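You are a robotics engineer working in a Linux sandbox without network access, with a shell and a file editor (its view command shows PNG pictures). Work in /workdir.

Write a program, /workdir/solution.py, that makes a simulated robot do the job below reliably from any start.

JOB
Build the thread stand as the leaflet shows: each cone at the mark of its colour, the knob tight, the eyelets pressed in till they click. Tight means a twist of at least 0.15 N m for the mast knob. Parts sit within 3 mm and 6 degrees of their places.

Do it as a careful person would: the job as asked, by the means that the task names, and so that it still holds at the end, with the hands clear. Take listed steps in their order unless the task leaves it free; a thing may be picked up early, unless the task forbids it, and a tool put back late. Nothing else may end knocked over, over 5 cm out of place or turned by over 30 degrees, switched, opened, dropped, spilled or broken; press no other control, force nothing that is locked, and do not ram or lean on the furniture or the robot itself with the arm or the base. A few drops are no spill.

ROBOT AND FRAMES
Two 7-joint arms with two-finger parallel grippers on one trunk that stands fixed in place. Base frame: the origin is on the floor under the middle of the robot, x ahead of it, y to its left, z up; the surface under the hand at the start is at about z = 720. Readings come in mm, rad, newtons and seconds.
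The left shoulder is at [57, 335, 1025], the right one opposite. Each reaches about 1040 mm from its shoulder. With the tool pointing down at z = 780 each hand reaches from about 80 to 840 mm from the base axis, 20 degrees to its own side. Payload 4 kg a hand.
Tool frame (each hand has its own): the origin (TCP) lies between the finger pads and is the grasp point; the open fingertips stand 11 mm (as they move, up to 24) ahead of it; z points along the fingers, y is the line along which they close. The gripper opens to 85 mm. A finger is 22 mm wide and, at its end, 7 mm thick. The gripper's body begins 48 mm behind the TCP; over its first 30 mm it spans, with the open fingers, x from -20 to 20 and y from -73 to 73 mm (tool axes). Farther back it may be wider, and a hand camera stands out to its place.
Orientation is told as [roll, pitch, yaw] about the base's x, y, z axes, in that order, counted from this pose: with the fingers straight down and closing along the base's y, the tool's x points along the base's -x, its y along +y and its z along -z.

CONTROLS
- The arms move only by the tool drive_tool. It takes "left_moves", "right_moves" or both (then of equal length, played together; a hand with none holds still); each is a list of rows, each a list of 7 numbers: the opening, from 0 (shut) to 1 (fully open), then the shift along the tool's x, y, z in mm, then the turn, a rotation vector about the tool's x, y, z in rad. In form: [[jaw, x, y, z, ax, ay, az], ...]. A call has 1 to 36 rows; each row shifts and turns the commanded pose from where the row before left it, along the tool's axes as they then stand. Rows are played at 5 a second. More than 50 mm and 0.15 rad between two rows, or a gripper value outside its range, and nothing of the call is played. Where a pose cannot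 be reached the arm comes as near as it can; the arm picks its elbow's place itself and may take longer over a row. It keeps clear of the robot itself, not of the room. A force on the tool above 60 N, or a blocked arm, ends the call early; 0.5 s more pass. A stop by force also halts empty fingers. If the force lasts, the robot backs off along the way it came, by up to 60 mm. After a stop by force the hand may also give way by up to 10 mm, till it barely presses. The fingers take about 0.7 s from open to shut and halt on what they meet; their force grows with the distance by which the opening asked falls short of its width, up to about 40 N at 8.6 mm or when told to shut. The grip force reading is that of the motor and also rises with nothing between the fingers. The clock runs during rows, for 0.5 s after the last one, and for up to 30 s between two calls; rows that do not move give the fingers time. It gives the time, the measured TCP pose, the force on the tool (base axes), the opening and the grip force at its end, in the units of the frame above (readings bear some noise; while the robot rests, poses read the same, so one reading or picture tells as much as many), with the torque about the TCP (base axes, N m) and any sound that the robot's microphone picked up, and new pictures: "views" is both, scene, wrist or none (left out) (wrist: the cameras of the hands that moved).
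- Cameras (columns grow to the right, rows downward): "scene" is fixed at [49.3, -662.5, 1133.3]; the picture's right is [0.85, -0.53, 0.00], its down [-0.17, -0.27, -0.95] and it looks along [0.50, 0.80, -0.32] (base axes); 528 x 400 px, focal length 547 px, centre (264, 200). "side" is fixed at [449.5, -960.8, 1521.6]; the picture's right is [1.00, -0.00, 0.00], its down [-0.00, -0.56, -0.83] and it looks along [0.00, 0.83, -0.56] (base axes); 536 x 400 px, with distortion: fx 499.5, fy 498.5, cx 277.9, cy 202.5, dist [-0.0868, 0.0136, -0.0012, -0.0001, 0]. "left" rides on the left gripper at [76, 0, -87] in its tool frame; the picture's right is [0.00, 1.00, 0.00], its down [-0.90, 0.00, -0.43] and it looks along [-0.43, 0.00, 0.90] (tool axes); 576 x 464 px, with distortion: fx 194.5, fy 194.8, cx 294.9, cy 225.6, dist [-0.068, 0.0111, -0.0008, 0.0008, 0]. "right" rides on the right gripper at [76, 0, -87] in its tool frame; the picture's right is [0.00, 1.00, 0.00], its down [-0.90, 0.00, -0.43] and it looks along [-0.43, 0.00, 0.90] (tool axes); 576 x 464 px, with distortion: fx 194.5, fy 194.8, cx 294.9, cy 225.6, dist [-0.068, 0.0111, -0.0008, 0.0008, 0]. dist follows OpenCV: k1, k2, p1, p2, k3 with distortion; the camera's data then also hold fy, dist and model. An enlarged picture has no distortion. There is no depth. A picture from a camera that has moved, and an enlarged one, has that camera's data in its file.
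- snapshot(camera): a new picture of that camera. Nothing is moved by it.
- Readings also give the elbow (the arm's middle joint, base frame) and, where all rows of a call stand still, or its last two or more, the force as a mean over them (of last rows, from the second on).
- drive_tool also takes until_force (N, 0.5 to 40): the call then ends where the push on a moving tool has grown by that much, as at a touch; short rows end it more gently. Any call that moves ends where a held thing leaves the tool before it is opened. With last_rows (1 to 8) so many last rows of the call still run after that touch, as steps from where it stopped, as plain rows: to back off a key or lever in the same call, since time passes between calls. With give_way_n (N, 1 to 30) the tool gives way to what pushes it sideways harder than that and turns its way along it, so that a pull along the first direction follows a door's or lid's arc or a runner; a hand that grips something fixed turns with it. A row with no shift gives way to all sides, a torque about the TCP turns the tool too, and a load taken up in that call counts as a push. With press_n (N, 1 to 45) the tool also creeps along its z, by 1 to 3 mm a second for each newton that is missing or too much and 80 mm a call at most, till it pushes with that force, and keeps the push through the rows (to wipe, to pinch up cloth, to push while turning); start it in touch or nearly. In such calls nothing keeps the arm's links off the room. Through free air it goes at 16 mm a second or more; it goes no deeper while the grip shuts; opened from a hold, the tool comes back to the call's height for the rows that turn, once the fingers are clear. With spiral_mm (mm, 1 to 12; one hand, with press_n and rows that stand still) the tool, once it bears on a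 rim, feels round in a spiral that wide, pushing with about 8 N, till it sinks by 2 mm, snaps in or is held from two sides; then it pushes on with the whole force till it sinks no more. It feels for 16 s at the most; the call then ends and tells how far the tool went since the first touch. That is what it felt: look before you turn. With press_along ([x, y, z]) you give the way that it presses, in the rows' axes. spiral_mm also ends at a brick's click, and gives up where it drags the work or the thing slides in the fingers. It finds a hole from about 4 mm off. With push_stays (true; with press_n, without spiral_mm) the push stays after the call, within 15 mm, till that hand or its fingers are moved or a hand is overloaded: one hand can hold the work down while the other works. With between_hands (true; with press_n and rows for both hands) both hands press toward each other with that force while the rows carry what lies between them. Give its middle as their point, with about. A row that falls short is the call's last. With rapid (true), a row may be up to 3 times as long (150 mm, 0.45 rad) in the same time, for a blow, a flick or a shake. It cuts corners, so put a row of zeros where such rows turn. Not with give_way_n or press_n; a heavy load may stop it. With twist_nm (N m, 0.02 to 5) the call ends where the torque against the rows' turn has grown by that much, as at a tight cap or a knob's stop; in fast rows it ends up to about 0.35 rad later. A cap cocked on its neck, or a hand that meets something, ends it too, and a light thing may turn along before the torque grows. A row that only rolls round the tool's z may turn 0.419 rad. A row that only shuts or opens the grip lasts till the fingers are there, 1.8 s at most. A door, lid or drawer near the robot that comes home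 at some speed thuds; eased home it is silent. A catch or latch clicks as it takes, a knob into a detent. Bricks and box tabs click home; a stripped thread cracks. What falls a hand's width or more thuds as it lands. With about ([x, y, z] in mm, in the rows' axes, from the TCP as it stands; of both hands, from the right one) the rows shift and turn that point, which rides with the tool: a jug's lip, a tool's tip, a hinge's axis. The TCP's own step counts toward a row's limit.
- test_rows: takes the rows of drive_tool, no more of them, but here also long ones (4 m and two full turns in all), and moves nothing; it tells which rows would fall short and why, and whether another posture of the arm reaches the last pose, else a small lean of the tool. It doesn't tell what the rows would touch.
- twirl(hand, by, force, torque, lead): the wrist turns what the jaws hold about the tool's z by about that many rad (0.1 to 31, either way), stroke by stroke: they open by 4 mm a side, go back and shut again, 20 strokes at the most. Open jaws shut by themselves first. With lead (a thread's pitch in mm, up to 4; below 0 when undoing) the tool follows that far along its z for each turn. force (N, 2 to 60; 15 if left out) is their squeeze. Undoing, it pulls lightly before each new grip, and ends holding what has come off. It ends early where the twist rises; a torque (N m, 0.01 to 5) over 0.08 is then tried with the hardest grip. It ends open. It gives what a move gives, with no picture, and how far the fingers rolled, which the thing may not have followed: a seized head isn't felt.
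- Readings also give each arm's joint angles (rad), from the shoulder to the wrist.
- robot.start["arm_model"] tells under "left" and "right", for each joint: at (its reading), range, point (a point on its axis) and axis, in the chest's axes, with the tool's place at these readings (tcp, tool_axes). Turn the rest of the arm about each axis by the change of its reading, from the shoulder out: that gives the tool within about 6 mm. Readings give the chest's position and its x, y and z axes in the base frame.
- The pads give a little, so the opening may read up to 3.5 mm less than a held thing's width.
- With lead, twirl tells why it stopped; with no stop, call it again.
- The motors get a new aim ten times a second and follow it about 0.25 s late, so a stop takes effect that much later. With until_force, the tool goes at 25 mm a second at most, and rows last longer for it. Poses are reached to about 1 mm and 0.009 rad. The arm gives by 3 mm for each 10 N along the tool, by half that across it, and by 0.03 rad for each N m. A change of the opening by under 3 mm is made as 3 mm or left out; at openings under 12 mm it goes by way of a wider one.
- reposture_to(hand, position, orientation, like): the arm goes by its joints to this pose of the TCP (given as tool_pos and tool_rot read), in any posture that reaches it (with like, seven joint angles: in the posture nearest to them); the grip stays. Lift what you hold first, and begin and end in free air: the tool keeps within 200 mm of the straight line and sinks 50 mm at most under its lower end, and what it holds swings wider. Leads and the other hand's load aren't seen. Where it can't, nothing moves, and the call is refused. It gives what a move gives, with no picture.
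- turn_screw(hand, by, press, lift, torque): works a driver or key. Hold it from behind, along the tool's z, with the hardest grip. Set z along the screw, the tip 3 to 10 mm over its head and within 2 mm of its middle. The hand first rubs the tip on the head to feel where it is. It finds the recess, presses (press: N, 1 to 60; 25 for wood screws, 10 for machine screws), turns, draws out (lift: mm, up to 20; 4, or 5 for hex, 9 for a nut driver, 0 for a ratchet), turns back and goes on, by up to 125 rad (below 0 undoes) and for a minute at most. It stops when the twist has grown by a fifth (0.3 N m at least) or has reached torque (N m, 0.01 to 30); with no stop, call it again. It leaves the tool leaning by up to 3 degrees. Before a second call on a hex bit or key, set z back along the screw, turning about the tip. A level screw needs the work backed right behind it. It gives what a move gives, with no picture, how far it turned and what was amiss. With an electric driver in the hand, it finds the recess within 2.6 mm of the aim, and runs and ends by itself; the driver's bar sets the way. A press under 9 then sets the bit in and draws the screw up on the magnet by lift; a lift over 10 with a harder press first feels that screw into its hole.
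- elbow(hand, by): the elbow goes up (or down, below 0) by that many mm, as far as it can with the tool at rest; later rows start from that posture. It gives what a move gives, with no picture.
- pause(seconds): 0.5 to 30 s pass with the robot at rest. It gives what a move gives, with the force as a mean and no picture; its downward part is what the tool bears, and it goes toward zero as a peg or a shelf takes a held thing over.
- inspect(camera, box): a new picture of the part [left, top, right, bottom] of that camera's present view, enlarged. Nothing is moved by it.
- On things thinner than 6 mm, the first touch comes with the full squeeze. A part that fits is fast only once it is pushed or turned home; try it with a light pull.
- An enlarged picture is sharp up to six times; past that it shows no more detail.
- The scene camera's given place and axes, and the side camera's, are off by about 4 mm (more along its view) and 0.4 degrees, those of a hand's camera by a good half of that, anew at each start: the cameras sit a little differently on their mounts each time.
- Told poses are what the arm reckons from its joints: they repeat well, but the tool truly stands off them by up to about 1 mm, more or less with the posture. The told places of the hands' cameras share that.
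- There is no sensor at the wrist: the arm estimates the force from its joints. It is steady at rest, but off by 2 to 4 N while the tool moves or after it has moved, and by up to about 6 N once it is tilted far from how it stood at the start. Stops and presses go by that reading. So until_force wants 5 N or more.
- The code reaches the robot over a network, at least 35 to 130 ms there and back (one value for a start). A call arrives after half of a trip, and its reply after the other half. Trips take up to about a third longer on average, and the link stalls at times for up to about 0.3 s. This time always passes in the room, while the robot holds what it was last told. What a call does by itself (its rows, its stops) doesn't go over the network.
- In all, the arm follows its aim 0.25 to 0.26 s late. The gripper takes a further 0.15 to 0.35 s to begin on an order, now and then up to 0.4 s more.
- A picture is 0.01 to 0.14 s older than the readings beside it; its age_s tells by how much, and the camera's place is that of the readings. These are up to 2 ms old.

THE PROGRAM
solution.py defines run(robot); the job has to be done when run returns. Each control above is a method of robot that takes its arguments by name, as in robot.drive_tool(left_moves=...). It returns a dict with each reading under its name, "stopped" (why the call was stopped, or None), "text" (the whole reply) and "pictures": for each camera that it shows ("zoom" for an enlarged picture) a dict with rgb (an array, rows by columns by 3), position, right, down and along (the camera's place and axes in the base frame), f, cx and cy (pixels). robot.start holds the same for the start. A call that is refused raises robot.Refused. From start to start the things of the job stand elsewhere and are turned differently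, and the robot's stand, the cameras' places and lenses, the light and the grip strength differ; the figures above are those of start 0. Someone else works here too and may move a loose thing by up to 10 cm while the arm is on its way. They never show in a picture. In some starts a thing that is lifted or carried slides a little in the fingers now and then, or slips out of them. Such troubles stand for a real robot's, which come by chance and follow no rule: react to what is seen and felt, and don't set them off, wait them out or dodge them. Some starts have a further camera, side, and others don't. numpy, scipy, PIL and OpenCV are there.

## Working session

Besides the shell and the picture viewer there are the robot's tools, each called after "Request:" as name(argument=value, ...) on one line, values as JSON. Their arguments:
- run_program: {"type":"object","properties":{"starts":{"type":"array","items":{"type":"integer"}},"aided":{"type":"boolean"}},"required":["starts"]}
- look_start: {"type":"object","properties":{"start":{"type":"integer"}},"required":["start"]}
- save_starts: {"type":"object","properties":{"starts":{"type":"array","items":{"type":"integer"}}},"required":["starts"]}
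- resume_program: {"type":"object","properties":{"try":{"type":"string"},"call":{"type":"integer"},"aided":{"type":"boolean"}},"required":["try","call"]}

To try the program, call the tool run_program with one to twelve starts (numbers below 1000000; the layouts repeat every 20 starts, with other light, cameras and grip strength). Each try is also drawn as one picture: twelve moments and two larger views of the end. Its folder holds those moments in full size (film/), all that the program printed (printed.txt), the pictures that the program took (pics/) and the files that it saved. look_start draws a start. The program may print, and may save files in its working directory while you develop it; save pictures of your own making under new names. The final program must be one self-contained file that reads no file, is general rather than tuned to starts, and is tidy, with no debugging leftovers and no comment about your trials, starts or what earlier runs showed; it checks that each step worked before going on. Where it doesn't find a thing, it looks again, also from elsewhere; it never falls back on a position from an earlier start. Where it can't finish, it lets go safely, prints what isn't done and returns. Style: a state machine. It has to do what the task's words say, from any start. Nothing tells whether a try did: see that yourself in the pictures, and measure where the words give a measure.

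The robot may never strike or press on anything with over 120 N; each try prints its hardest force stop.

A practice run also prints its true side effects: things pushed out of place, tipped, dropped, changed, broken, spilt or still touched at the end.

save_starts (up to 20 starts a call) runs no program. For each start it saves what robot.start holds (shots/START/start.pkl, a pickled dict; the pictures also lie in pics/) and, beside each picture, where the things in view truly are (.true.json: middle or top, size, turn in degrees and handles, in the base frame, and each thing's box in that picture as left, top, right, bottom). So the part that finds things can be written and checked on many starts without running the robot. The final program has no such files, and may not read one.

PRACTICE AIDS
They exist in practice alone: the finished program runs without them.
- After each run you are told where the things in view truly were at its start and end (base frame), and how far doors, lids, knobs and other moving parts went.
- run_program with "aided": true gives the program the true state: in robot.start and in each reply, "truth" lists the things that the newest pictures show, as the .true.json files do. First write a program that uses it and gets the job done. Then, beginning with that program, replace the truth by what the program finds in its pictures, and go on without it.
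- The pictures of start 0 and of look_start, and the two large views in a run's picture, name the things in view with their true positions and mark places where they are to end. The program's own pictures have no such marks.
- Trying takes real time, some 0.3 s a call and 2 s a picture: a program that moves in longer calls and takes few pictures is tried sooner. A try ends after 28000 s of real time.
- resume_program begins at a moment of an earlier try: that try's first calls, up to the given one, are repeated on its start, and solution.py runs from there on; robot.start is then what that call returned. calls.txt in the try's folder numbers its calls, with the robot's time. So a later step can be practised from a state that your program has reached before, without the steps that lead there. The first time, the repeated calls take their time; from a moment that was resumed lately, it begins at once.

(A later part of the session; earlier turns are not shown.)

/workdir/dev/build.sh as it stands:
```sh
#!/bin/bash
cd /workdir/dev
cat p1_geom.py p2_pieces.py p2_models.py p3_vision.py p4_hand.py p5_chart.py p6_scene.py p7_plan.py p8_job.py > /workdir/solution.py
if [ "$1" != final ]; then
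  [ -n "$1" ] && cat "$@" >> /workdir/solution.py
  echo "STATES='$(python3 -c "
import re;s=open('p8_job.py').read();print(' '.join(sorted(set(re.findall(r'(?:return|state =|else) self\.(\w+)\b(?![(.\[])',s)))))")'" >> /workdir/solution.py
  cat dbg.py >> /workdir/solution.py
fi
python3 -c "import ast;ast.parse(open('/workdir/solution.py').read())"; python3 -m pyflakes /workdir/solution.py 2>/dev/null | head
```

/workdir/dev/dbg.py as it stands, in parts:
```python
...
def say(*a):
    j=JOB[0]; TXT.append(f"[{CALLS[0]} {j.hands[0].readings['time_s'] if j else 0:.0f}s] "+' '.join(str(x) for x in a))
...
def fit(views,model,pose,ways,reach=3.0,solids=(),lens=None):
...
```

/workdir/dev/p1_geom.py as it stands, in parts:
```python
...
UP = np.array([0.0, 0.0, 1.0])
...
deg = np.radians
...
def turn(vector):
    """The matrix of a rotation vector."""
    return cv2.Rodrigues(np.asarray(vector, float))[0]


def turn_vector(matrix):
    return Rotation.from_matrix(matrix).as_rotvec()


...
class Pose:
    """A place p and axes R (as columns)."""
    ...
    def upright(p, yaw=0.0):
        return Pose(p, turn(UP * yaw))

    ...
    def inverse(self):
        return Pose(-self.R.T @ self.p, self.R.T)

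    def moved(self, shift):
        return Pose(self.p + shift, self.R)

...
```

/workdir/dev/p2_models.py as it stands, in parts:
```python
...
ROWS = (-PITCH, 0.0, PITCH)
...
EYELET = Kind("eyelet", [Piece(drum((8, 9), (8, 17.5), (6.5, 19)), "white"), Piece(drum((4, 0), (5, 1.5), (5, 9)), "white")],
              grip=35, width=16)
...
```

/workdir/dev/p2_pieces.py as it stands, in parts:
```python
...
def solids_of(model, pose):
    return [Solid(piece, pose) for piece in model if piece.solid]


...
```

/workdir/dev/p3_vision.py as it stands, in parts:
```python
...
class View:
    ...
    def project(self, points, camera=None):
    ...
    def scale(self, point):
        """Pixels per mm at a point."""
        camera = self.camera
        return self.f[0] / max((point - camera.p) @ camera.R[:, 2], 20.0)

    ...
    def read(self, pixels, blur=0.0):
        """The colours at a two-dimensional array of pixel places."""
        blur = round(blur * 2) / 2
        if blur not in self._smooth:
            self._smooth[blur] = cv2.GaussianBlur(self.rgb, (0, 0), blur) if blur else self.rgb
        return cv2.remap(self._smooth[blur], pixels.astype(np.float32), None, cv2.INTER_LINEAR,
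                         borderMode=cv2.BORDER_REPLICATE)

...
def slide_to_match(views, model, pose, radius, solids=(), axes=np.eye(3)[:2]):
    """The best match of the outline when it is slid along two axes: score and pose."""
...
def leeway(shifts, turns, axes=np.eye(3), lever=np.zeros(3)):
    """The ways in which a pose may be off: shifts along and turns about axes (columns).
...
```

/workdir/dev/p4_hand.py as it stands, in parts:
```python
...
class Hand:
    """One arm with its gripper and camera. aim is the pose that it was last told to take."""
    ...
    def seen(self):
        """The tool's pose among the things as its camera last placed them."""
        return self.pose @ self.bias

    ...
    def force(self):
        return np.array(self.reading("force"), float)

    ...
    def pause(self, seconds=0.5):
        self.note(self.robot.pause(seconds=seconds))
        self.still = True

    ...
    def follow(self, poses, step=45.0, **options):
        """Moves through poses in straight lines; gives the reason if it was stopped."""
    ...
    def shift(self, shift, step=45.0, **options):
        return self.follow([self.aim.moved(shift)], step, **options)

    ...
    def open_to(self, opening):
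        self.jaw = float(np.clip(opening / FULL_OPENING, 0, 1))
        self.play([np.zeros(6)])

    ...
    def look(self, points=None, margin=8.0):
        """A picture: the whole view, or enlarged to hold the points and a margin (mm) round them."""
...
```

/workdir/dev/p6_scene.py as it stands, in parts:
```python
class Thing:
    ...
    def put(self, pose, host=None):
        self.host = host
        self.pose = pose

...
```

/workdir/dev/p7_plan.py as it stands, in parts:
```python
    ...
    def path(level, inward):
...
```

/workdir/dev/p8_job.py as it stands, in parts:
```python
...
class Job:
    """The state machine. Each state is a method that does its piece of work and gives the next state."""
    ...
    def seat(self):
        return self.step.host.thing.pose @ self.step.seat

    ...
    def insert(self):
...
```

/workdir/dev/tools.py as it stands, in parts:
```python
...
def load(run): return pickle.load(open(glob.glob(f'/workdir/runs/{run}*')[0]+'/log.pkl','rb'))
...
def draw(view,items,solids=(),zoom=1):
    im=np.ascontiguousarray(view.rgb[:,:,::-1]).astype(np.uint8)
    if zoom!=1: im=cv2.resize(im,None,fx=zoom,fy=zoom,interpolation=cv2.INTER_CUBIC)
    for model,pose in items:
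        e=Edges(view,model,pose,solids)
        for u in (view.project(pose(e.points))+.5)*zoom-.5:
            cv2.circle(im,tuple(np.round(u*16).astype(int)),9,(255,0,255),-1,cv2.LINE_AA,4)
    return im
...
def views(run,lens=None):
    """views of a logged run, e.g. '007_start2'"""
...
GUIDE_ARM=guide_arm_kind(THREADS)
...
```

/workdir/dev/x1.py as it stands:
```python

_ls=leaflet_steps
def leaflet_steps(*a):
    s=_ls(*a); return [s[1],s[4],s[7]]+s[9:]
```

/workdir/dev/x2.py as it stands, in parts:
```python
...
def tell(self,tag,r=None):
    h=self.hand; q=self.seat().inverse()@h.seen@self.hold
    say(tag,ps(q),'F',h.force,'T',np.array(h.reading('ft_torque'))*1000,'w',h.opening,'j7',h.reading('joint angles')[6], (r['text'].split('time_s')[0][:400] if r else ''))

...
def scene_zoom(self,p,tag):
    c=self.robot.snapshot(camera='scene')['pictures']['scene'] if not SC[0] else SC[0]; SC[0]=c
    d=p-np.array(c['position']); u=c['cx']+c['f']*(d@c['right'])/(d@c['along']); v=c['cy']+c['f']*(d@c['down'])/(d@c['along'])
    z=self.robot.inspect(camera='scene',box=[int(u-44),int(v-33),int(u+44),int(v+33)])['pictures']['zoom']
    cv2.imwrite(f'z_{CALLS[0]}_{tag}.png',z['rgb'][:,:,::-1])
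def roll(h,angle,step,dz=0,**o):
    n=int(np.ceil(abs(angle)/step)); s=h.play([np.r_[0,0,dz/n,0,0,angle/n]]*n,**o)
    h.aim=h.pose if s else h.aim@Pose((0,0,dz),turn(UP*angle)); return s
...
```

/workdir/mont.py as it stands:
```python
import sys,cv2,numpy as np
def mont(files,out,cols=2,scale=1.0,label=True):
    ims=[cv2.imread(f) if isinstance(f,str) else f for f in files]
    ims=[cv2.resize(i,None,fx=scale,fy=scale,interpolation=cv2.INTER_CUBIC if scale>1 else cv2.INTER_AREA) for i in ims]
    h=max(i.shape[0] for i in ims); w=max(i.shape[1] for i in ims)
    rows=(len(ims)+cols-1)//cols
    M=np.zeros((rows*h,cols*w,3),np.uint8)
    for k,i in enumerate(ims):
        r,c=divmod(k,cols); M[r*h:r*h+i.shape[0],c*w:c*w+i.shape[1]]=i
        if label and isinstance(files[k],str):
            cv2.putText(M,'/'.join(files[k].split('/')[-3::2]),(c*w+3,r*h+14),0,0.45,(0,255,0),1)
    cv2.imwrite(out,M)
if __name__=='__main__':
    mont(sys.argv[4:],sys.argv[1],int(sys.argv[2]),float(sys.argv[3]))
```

View /tmp/m.png

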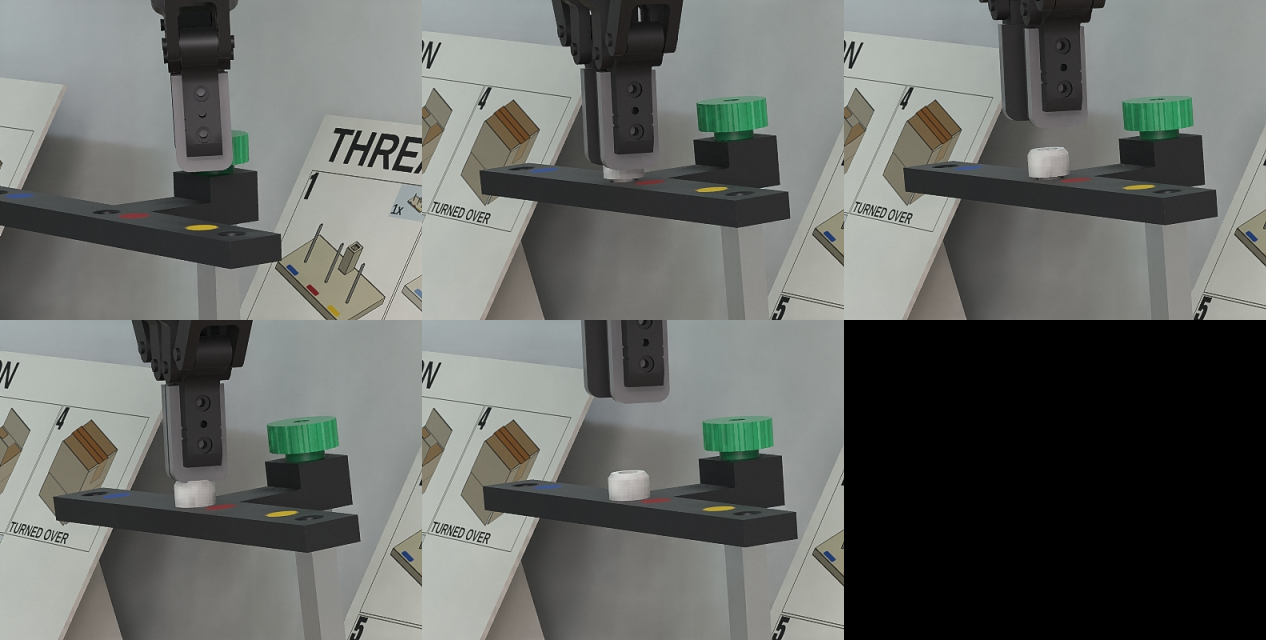

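```bash
cd /workdir/runs/013_start2; python3 -c "
import sys,glob,cv2;sys.path.insert(0,'/workdir');from mont import mont
a=cv2.imread('z_481_free.png');b=cv2.imread('z_520_end.png');c=cv2.imread('z_514_pushed.png');print(a.shape)
mont([cv2.resize((255*(x[165:275,195:335]/255.)**.6).astype('uint8'),None,fx=3.2,fy=3.2,interpolation=cv2.INTER_CUBIC) for x in (a,c,b)],'/tmp/m.png',3,1)"; grep -c HEARD log.txt; python3 - <<'E'
import pickle
s=pickle.load(open('/workdir/shots/2/start.pkl','rb')); print(s.keys()); print(s['text'][:300])
E
ls /workdir/runs/013_start2/pics | head -5; cat /workdir/runs/013_start2/printed.txt
```

```text
(400, 528, 3)
0
dict_keys(['stopped', 'text', 'time_s', 'left_tool_pos', 'left_tool_rot', 'left_force', 'left_ft_torque', 'left_width', 'left_gripper_force', 'left_joint angles', 'left_elbow', 'right_tool_pos', 'right_tool_rot', 'right_force', 'right_ft_torque', 'right_width', 'right_gripper_force', 'right_joint angles', 'right_elbow', 'chest position', 'chest axes', 'pictures', 'arm_model'])
time_s: 0.0
left_tool_pos: [374.8, 33.0, 1035.0]
left_tool_rot: [0.0, 0.0, 0.0]
left_force: [0.0, 0.0, 0.0]
left_ft_torque: [0.0, 0.0, 0.0]
left_width: 85.3
left_gripper_force: 0.1
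left_joint angles: [0.674, 0.316, -0.112, 1.517, 0.037, 1.311, 2.354]
left_elbow: [164.9, 252.8, 1425.1]
right_tool_pos
359_zoom.json
359_zoom.png
360_left.json
360_left.png
361_right.json
EXC GiveUp('stopped in row 4 (right hand): the held thing left the tool; the commanded pose is now the measured one') carry:eyelet
```

View /tmp/m.png

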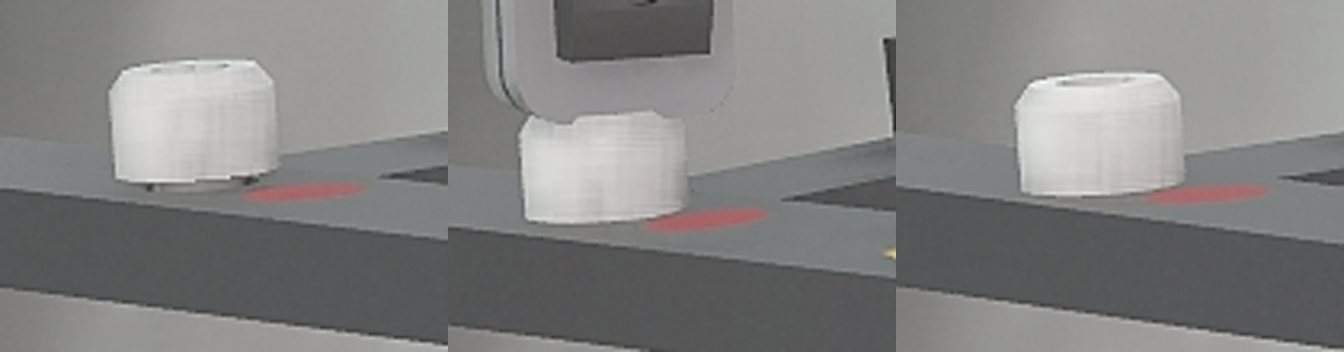

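```bash
cd /workdir/runs/013_start2; python3 -c "
import cv2;im=cv2.imread('film.png');cv2.imwrite('/tmp/m.png',im[600:])"; ls pics | tail -4
```

```text
569_zoom.json
569_zoom.png
573_zoom.json
573_zoom.png
```

View /tmp/m.png

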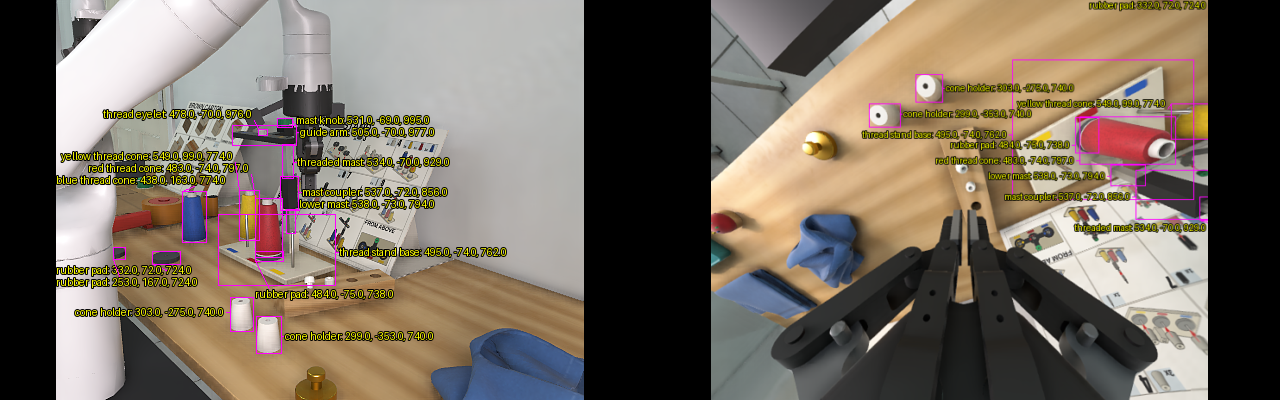

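```bash
cd /workdir/dev; python3 - <<'E'
s=open('x2.py').read()
s=s[:s.index('def roll')]
s+='''
EYELET.grip=35
N=[0]
_n0=Hand.note
def _n1(self,reply):
    odd=[l for l in reply['text'].split('\\n') if not l.startswith(('left_','right_','time_s','chest'))]
    odd+=[k for k in reply if not k.startswith(('left_','right_','time_s','chest','text','stopped','pictures'))]
    if odd: say('   TXT',str(odd)[:150])
    return _n0(self,reply)
Hand.note=_n1
def _press(self):
    h=self.hand; axis=self.seat().R[:,2]; tell(self,'in'); N[0]+=1; h.heard=''
    p=self.seat().p+UP*10
    h.open_to(28); h.shift(UP*18,10); scene_zoom(self,p,'free'); h.look(p[None],25); h.open_to(0)
    self.hold=Pose((0,0,24+19),self.hold.R); h.pause()
    h.follow([(self.seat()@Pose.upright((0,0,3),(self.seat().inverse()@h.seen@self.hold).yaw))@self.hold.inverse()]); h.pause(); tell(self,'over')
    for k in range(14):
        h.shift(-UP*3,1); h.pause(); tell(self,'push')
        if h.force[2]<30: scene_zoom(self,p,f'F{h.force[2]:.0f}')
        if h.force[2]>(45 if N[0]==1 else 33): break
    scene_zoom(self,p,f'F{h.force[2]:.0f}')
    h.shift(UP*(3*k),3); h.open_to(28); h.shift(UP*6); h.look(p[None],25); scene_zoom(self,p,'end')
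    self.step.thing=self.thing; self.thing.put(self.seat(),self.step.host.thing)
    return self.choose if N[0]<2 else None
Job.press=_press
_ls2=leaflet_steps
def leaflet_steps(*a):
    s=_ls2(*a); s[-3],s[-2]=s[-2],s[-3]; del s[-4]; return s
'''
open('x3.py','w').write(s)
E
./build.sh x1.py x3.py r.py
```

```text
(no output)
```

Request:
resume_program(try="011_start2", call=318)

```text
start 2: the program ran to its end; ended at 615 s after 163 calls; force stops 0; side effects: none; picture: runs/014_start2/film.png
truly, at the start (base frame, mm): thread stand base middle [495.0, -74.0, 762.0], turned -88.0 degrees; rubber pad middle [336.0, 178.0, 724.0], turned 177.0 degrees; cone holder middle [299.0, -353.0, 740.0], turned -132.0 degrees; blue thread cone middle [438.0, 163.0, 774.0], turned -110.0 degrees; rubber pad middle [332.0, 72.0, 724.0], turned 126.0 degrees; cone holder middle [274.0, -156.0, 740.0], turned -126.0 degrees; red thread cone middle [531.0, 177.0, 774.0], turned -93.0 degrees; rubber pad middle [253.0, 167.0, 724.0], turned 23.0 degrees; cone holder middle [303.0, -275.0, 740.0], turned -94.0 degrees; yellow thread cone middle [549.0, 99.0, 774.0], turned -89.0 degrees; lower mast middle [502.0, -300.0, 787.0], turned -104.0 degrees; mast coupler middle [371.0, -213.0, 752.0], turned -115.0 degrees; threaded mast middle [547.0, -311.0, 798.0], turned -104.0 degrees; guide arm middle [362.0, -82.0, 730.0], turned -91.0 degrees; mast knob middle [580.0, -400.0, 727.0], turned 26.0 degrees; thread eyelet middle [393.0, -274.0, 752.0], turned -104.0 degrees
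truly, at the end (base frame, mm): thread stand base middle [496.0, -74.0, 762.0], turned -88.0 degrees; rubber pad middle [484.0, -74.0, 738.0], turned 165.0 degrees; cone holder middle [299.0, -353.0, 740.0], turned -132.0 degrees; blue thread cone middle [438.0, 163.0, 774.0], turned -110.0 degrees; rubber pad middle [332.0, 72.0, 724.0], turned 126.0 degrees; cone holder middle [484.0, -74.0, 763.0], turned -124.0 degrees; red thread cone middle [484.0, -74.0, 797.0], turned -152.0 degrees; rubber pad middle [253.0, 167.0, 724.0], turned 23.0 degrees; cone holder middle [303.0, -275.0, 740.0], turned -94.0 degrees; yellow thread cone middle [549.0, 99.0, 774.0], turned -89.0 degrees; lower mast middle [538.0, -72.0, 794.0], turned 92.0 degrees; mast coupler middle [537.0, -72.0, 856.0], turned -178.0 degrees; threaded mast middle [534.0, -73.0, 929.0], turned -88.0 degrees; guide arm middle [505.0, -75.0, 977.0], turned -88.0 degrees; mast knob middle [580.0, -400.0, 727.0], turned 26.0 degrees; thread eyelet middle [477.0, -76.0, 977.0], turned -81.0 degrees
```

```bash
cd /workdir; grep -v 'settle\|fit v' runs/014_start2/log.txt | cut -c1-170 | sed 's/ T \[.*//; s/ yaw.* F/ F/' | grep -v "approach\|grip:\|carry\|line_up"; cd runs/014_start2; python3 -c "
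import sys,glob,cv2,numpy as np;sys.path.insert(0,'/workdir');from mont import mont
f=sorted(glob.glob('z_*.png'));o=[]
for x in f:
  a=cv2.resize((255*(cv2.imread(x)[150:300,185:355]/255.)**.7).astype('uint8'),None,fx=1.3,fy=1.3,interpolation=cv2.INTER_CUBIC);cv2.putText(a,x[2:-4],(3,14),0,.5,(0,0,255),1);o.append(a)
mont(o,'/tmp/m.png',6,1)"
```

```text
[320 461s] wake 
[320 461s] choose 
[321 461s]    TXT ["right joints allow a turn about the tool's z of: [6.283, -1.047]", "right joints allow a turn about the tool's z of"]
[322 464s]    TXT ["left joints allow a turn about the tool's z of: [1.047, -4.887]", "left joints allow a turn about the tool's z of"]
[323 468s]    TXT ["right joints allow a turn about the tool's z of: [6.283, -1.745]", "right joints allow a turn about the tool's z of"]
[326 473s]    TXT ["right joints allow a turn about the tool's z of: [6.283, -1.745]", "right joints allow a turn about the tool's z of"]
[328 476s]    TXT ["right joints allow a turn about the tool's z of: [6.283, -1.745]", "right joints allow a turn about the tool's z of"]
[330 478s]    TXT ["right joints allow a turn about the tool's z of: [6.283, -1.745]", "right joints allow a turn about the tool's z of"]
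[332 480s]    TXT ["right joints allow a turn about the tool's z of: [6.283, -1.745]", "right joints allow a turn about the tool's z of"]
[333 482s]    TXT ["right joints allow a turn about the tool's z of: [5.585, -1.571]", "right joints allow a turn about the tool's z of"]
[336 486s] host [532.71 -74.11 967.82] yaw 1.6 tilt 3.5 [-0.01 -3.51  1.59]
[337 486s]    TXT ["right joints allow a turn about the tool's z of: [5.585, -1.571]", "right joints allow a turn about the tool's z of"]
[338 488s] insert:eyelet w 15.5 F [2.1 2.1 1.2] hold [-1.4  -0.12 36.26]
[339 488s]    TXT ["right joints allow a turn about the tool's z of: [5.585, -1.571]", "right joints allow a turn about the tool's z of"]
[341 491s]    TXT ["right joints allow a turn about the tool's z of: [5.585, -1.571]", "right joints allow a turn about the tool's z of"]
[343 492s]    TXT ["right joints allow a turn about the tool's z of: [5.585, -1.571]", "right joints allow a turn about the tool's z of"]
[345 494s]    TXT ["right joints allow a turn about the tool's z of: [5.585, -1.571]", "right joints allow a turn about the tool's z of"]
[347 496s]    TXT ["right joints allow a turn about the tool's z of: [5.585, -1.571]", "right joints allow a turn about the tool's z of"]
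[348 499s] press:eyelet w 15.5 F [-0.4  0.6  4.6] hold [-1.4  -0.12 36.26] inseat [-0.12 -0.3  -1.35] yaw -0.2 tilt 0.0
[348 499s] in [-0.12 -0.3  -1.35] F [-0.4  0.6  4.6]
[349 499s]    TXT ["right joints allow a turn about the tool's z of: [5.585, -1.571]", "right joints allow a turn about the tool's z of"]
[350 500s]    TXT ["right joints allow a turn about the tool's z of: [5.585, -1.571]", "right joints allow a turn about the tool's z of"]
[355 502s]    TXT ["right joints allow a turn about the tool's z of: [5.585, -1.571]", "right joints allow a turn about the tool's z of"]
[357 505s]    TXT ["right joints allow a turn about the tool's z of: [5.585, -1.571]", "right joints allow a turn about the tool's z of"]
[358 507s] over [-0.24 -0.69  3.48] F [ 1.7  0.5 -0.1]
[359 507s]    TXT ["right joints allow a turn about the tool's z of: [5.585, -1.571]", "right joints allow a turn about the tool's z of"]
[360 509s] push [-0.22 -0.59  0.37] F [1.8 0.9 0.7]
[362 509s]    TXT ["right joints allow a turn about the tool's z of: [5.585, -1.571]", "right joints allow a turn about the tool's z of"]
[363 511s] push [-0.14 -0.02 -1.13] F [1.3 0.6 3.3]
[365 511s]    TXT ["right joints allow a turn about the tool's z of: [5.585, -1.571]", "right joints allow a turn about the tool's z of"]
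[366 514s] push [-0.12  0.36 -2.33] F [0.4 1.  6.2]
[368 514s]    TXT ["right joints allow a turn about the tool's z of: [5.585, -1.571]", "right joints allow a turn about the tool's z of"]
[369 516s] push [-0.77  1.28 -3.59] F [-0.1  0.9  8.2]
[371 516s]    TXT ["right joints allow a turn about the tool's z of: [5.585, -1.571]", "right joints allow a turn about the tool's z of"]
[372 518s] push [-0.67  1.61 -4.6 ] F [-1.1  0.9 11.3]
[374 518s]    TXT ["right joints allow a turn about the tool's z of: [5.585, -1.571]", "right joints allow a turn about the tool's z of"]
[375 520s] push [-1.26  1.91 -5.26] F [-2.1  0.4 14.7]
[377 520s]    TXT ["right joints allow a turn about the tool's z of: [6.283, -1.571]", "right joints allow a turn about the tool's z of"]
[378 523s] push [-1.57  3.17 -6.33] F [-3.9  1.2 20.4]
[380 523s]    TXT ["right joints allow a turn about the tool's z of: [6.283, -1.571]", "right joints allow a turn about the tool's z of"]
[381 525s] push [-1.54  3.9  -6.93] F [-5.2  1.5 24.6]
[383 525s]    TXT ["right joints allow a turn about the tool's z of: [6.283, -1.571]", "right joints allow a turn about the tool's z of"]
[384 527s] push [-2.05  4.48 -7.4 ] F [-6.2  1.1 28.7]
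[386 527s]    TXT ["right joints allow a turn about the tool's z of: [6.283, -1.571]", "right joints allow a turn about the tool's z of"]
[387 530s] push [-2.27  5.47 -7.98] F [-6.7  0.8 34.1]
[388 530s]    TXT ["right joints allow a turn about the tool's z of: [6.283, -1.571]", "right joints allow a turn about the tool's z of"]
[389 532s] push [-3.04  6.18 -8.03] F [-8.8  0.9 39.1]
[390 532s]    TXT ["right joints allow a turn about the tool's z of: [6.283, -1.571]", "right joints allow a turn about the tool's z of"]
[391 534s] push [-3.35  6.45 -8.4 ] F [-10.1   1.   43. ]
[392 534s]    TXT ["right joints allow a turn about the tool's z of: [6.283, -1.571]", "right joints allow a turn about the tool's z of"]
[393 536s] push [-3.7   7.69 -8.98] F [-11.9   0.9  48.4]
[395 536s]    TXT ["right joints allow a turn about the tool's z of: [5.585, -1.571]", "right joints allow a turn about the tool's z of"]
[396 539s]    TXT ["right joints allow a turn about the tool's z of: [5.585, -1.571]", "right joints allow a turn about the tool's z of"]
[397 540s]    TXT ["right joints allow a turn about the tool's z of: [5.585, -1.571]", "right joints allow a turn about the tool's z of"]
[400 542s] choose:eyelet local [-54.   0.   1.] yaw -0.0 tilt 0.0
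[401 542s]    TXT ["right joints allow a turn about the tool's z of: [5.585, -1.571]", "right joints allow a turn about the tool's z of"]
[402 544s]    TXT ["right joints allow a turn about the tool's z of: [6.283, -1.745]", "right joints allow a turn about the tool's z of"]
[405 549s]    TXT ["right joints allow a turn about the tool's z of: [6.283, -1.745]", "right joints allow a turn about the tool's z of"]
[407 552s]    TXT ["right joints allow a turn about the tool's z of: [6.283, -1.745]", "right joints allow a turn about the tool's z of"]
[409 554s]    TXT ["right joints allow a turn about the tool's z of: [6.283, -1.745]", "right joints allow a turn about the tool's z of"]
[411 556s]    TXT ["right joints allow a turn about the tool's z of: [6.283, -1.745]", "right joints allow a turn about the tool's z of"]
[412 558s]    TXT ["right joints allow a turn about the tool's z of: [5.585, -1.571]", "right joints allow a turn about the tool's z of"]
[415 561s] host [532.87 -69.53 967.77] yaw 1.5 tilt 4.1 [-1.72 -3.77  1.52]
[416 561s]    TXT ["right joints allow a turn about the tool's z of: [5.585, -1.571]", "right joints allow a turn about the tool's z of"]
[419 563s] host [532.97 -69.46 967.8 ] yaw 1.5 tilt 4.2 [-1.68 -3.83  1.53]
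[419 563s] insert:eyelet w 15.5 F [2.5 0.8 1. ] hold [-1.63 -0.21 36.5 ]
[420 563s]    TXT ["right joints allow a turn about the tool's z of: [5.585, -1.571]", "right joints allow a turn about the tool's z of"]
[422 566s]    TXT ["right joints allow a turn about the tool's z of: [5.585, -1.571]", "right joints allow a turn about the tool's z of"]
[423 569s] press:eyelet w 15.5 F [0.8 0.6 0.8] hold [-1.63 -0.21 36.5 ] inseat [-0.13  0.09 -1.68] yaw -0.1 tilt 0.4
[423 569s] in [-0.13  0.09 -1.68] F [0.8 0.6 0.8]
[424 569s]    TXT ["right joints allow a turn about the tool's z of: [5.585, -1.571]", "right joints allow a turn about the tool's z of"]
[425 570s]    TXT ["right joints allow a turn about the tool's z of: [5.585, -1.571]", "right joints allow a turn about the tool's z of"]
[429 572s]    TXT ["right joints allow a turn about the tool's z of: [5.585, -1.571]", "right joints allow a turn about the tool's z of"]
[431 574s]    TXT ["right joints allow a turn about the tool's z of: [5.585, -1.571]", "right joints allow a turn about the tool's z of"]
[432 576s] over [ 0.95 -0.9   3.72] F [1.6 0.9 1.1]
[433 576s]    TXT ["right joints allow a turn about the tool's z of: [5.585, -1.571]", "right joints allow a turn about the tool's z of"]
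[434 578s] push [ 0.87 -0.62  0.92] F [0.9 0.6 1.3]
[436 578s]    TXT ["right joints allow a turn about the tool's z of: [5.585, -1.571]", "right joints allow a turn about the tool's z of"]
[437 581s] push [ 0.24 -0.81 -2.35] F [1.4 0.  1. ]
[439 581s]    TXT ["right joints allow a turn about the tool's z of: [5.585, -1.571]", "right joints allow a turn about the tool's z of"]
[440 583s] push [ 0.07 -0.93 -4.85] F [ 1.1 -1.   2.2]
[442 583s]    TXT ["right joints allow a turn about the tool's z of: [5.585, -1.571]", "right joints allow a turn about the tool's z of"]
[443 585s] push [ 0.31 -0.97 -7.17] F [ 1.2 -1.8  3.4]
[445 585s]    TXT ["right joints allow a turn about the tool's z of: [5.585, -1.571]", "right joints allow a turn about the tool's z of"]
[446 588s] push [ 0.47 -1.32 -8.89] F [ 0.6 -2.3  4.8]
[448 588s]    TXT ["right joints allow a turn about the tool's z of: [5.585, -1.571]", "right joints allow a turn about the tool's z of"]
[449 590s] push [  0.24  -1.86 -11.2 ] F [-0.3 -3.3  7.7]
[451 590s]    TXT ["right joints allow a turn about the tool's z of: [6.283, -1.571]", "right joints allow a turn about the tool's z of"]
[452 592s] push [ -0.41  -2.26 -13.57] F [-0.2 -4.1  8.9]
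[454 592s]    TXT ["right joints allow a turn about the tool's z of: [6.283, -1.571]", "right joints allow a turn about the tool's z of"]
[455 594s] push [  0.04  -3.11 -15.23] F [-1.8 -4.7 11.4]
[457 594s]    TXT ["right joints allow a turn about the tool's z of: [6.283, -1.571]", "right joints allow a turn about the tool's z of"]
[458 597s] push [  0.03  -3.92 -16.95] F [-3.  -6.5 13.8]
[460 597s]    TXT ["right joints allow a turn about the tool's z of: [6.283, -1.571]", "right joints allow a turn about the tool's z of"]
[461 599s] push [ -0.61  -4.54 -18.53] F [-4.2 -8.1 16.5]
[463 599s]    TXT ["right joints allow a turn about the tool's z of: [6.283, -1.571]", "right joints allow a turn about the tool's z of"]
[464 601s] push [ -0.57  -4.9  -20.24] F [-5.7 -9.8 19.9]
[466 601s]    TXT ["right joints allow a turn about the tool's z of: [6.283, -1.571]", "right joints allow a turn about the tool's z of"]
[467 604s] push [ -0.9   -5.85 -21.65] F [ -7.3 -10.9  22.3]
[469 604s]    TXT ["right joints allow a turn about the tool's z of: [6.283, -1.571]", "right joints allow a turn about the tool's z of"]
[470 606s] push [ -1.19  -6.84 -23.46] F [ -8.8 -12.5  26.7]
[472 606s]    TXT ["right joints allow a turn about the tool's z of: [6.283, -1.571]", "right joints allow a turn about the tool's z of"]
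[473 608s] push [ -1.41  -7.49 -24.66] F [-10.5 -14.1  29.8]
[476 608s]    TXT ["right joints allow a turn about the tool's z of: [5.585, -1.571]", "right joints allow a turn about the tool's z of"]
[477 612s]    TXT ["right joints allow a turn about the tool's z of: [5.585, -1.571]", "right joints allow a turn about the tool's z of"]
[478 613s]    TXT ["right joints allow a turn about the tool's z of: [5.585, -1.571]", "right joints allow a turn about the tool's z of"]
```

View /tmp/m.png

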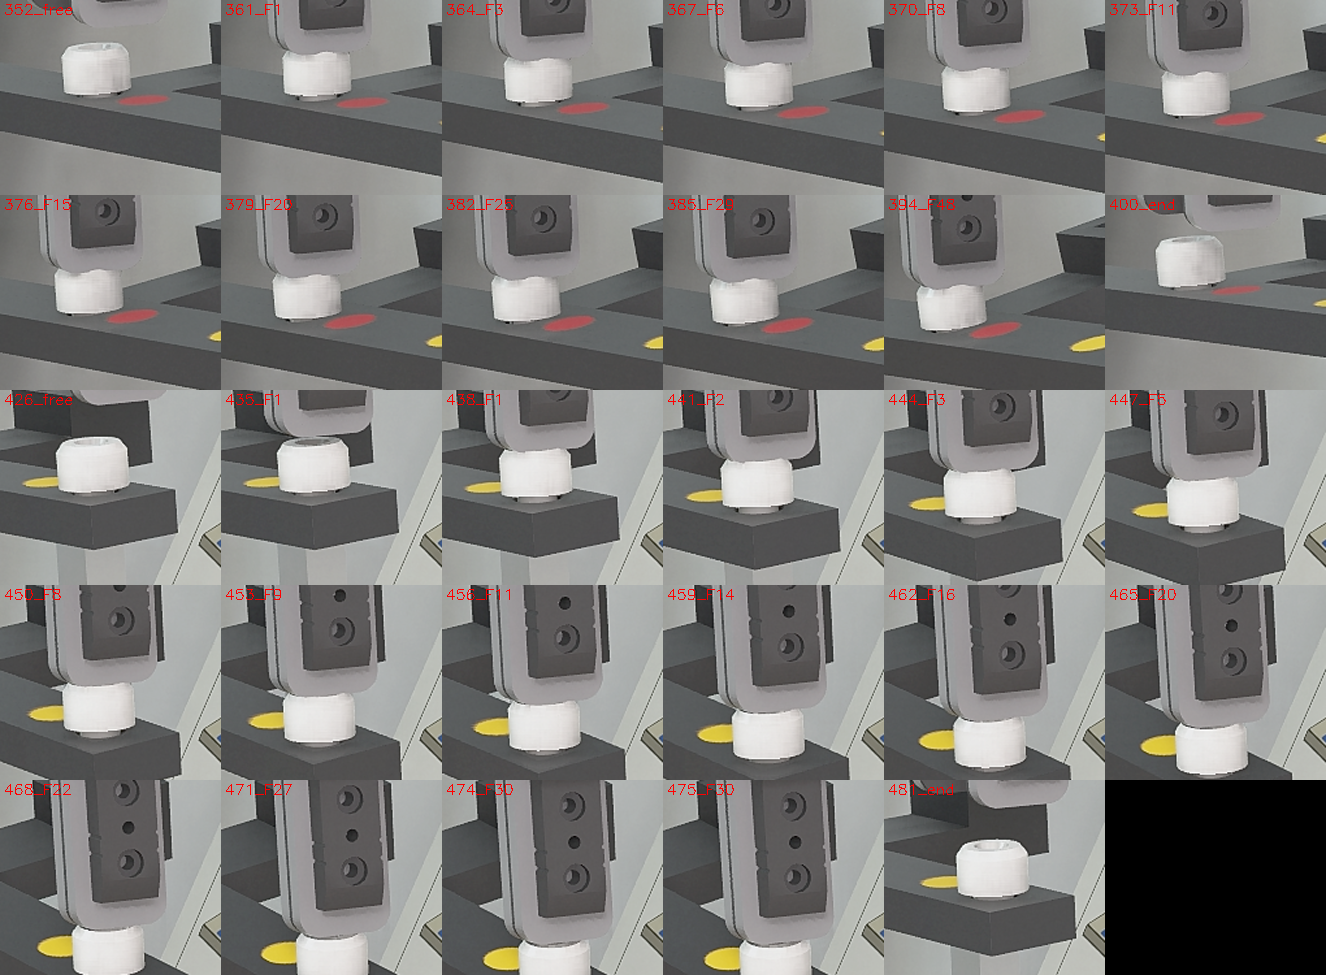

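```bash
cd /workdir/dev; cat > c10.py <<'E'
exec(open('tools.py').read())
HEAD=[EYELET.model[0]]
def measure(v,A,y,others=()):
    sol=[s for yy in others for s in solids_of(HEAD,A@Pose((-54,yy,1)))]
    s,g=slide_to_match([v],GUIDE_ARM.model,A,10,sol)
    A,sa=fit([v],GUIDE_ARM.model,g,leeway((3,3,1),(.04,.04,.03)),4.,sol)
    p,se=fit([v],HEAD,A@Pose((-54,y,1.5)),leeway((.1,.1,2),(0,0,0),A.R),2.)
    print(f'arm sup {sa:.2f} eyelet sup {se:.2f} scale {v.scale(p.p):.1f}',A.inverse()(p.p),np.degrees(turn_vector(A.R)))
    u=v.project(p((0,0,12))); r=22*v.scale(p.p); im=draw(v,[(HEAD,p),(GUIDE_ARM.model,A)],zoom=3)
    return cv2.resize(cv2.getRectSubPix(im,(int(r*6),int(r*6)),tuple(u*3)),(260,260))
A=Pose((532.7,-74,968),turn(deg([0,-2.5,1.6]))); o=[]
V=views('012_start2')
for i,y in ((16,-78),(19,-78),(22,0),(25,-78),(25,0),(27,0),(28,78)): o.append(measure(V[i],A,y,[k for k in ROWS if k<=y]))
V=views('013_start2'); o.append(measure(V[10],A.moved((0,4,0)),0,[0]))
V=views('014_start2'); print([(i,v.tag) for i,v in enumerate(V)])
for i,y in ((3,0),(4,0),(9,0),(10,-78),(11,-78)): o.append(measure(V[i],A,y,[y]))
import glob
for f in sorted(glob.glob('/workdir/runs/014_start2/z_4[67]*'))[1:5]: o.append(cv2.resize(cv2.imread(f)[230:360,200:330],(260,260),interpolation=cv2.INTER_CUBIC))
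mont(o,'/tmp/m.png',6,.85)
E
python3 c10.py
```

```text
arm sup 0.99 eyelet sup 0.81 scale 7.8 [-53.96  -77.916   0.692] [ 1.305 -2.472  1.358]
arm sup 0.84 eyelet sup 0.95 scale 2.6 [-54.013 -78.005   0.752] [ 0.125 -2.312  1.124]
arm sup 0.95 eyelet sup 0.92 scale 7.6 [-54.009  -0.126   0.714] [ 1.205 -2.469  1.128]
arm sup 0.80 eyelet sup 1.00 scale 2.6 [-53.993 -77.993   0.739] [ 2.093 -2.327  1.169]
arm sup 0.84 eyelet sup 1.00 scale 2.7 [-54.008   0.      0.917] [ 2.128 -2.293  1.185]
arm sup 0.85 eyelet sup 1.00 scale 2.7 [-54.002   0.005   0.855] [ 2.103 -2.569  1.177]
arm sup 0.38 eyelet sup 0.80 scale 8.0 [-53.986  78.017   0.841] [-0.72  -2.248  2.093]
arm sup 0.86 eyelet sup 1.00 scale 6.5 [-53.968   0.088   0.624] [-1.171 -2.382  1.148]
[(0, 'approach:eyelet'), (1, 'line_up:eyelet'), (2, 'line_up:eyelet'), (3, 'press:eyelet'), (4, 'press:eyelet'), (5, 'approach:eyelet'), (6, 'line_up:eyelet'), (7, 'line_up:eyelet'), (8, 'line_up:eyelet'), (9, 'line_up:eyelet'), (10, 'press:eyelet'), (11, 'press:eyelet')]
arm sup 0.95 eyelet sup 1.00 scale 7.2 [-54.008   0.045   1.064] [ 0.111 -3.315  1.625]
arm sup 0.87 eyelet sup 1.00 scale 7.3 [-53.948   0.266   1.616] [-1.778 -3.504  1.515]
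arm sup 0.87 eyelet sup 0.88 scale 2.6 [-54.03    0.043   2.383] [-1.66  -3.831  1.539]
arm sup 0.92 eyelet sup 0.89 scale 7.1 [-53.927 -77.777   1.442] [ 0.114 -3.826  1.471]
arm sup 0.99 eyelet sup 0.98 scale 7.0 [-53.996 -77.979   1.285] [ 1.642 -3.888  1.17 ]
```

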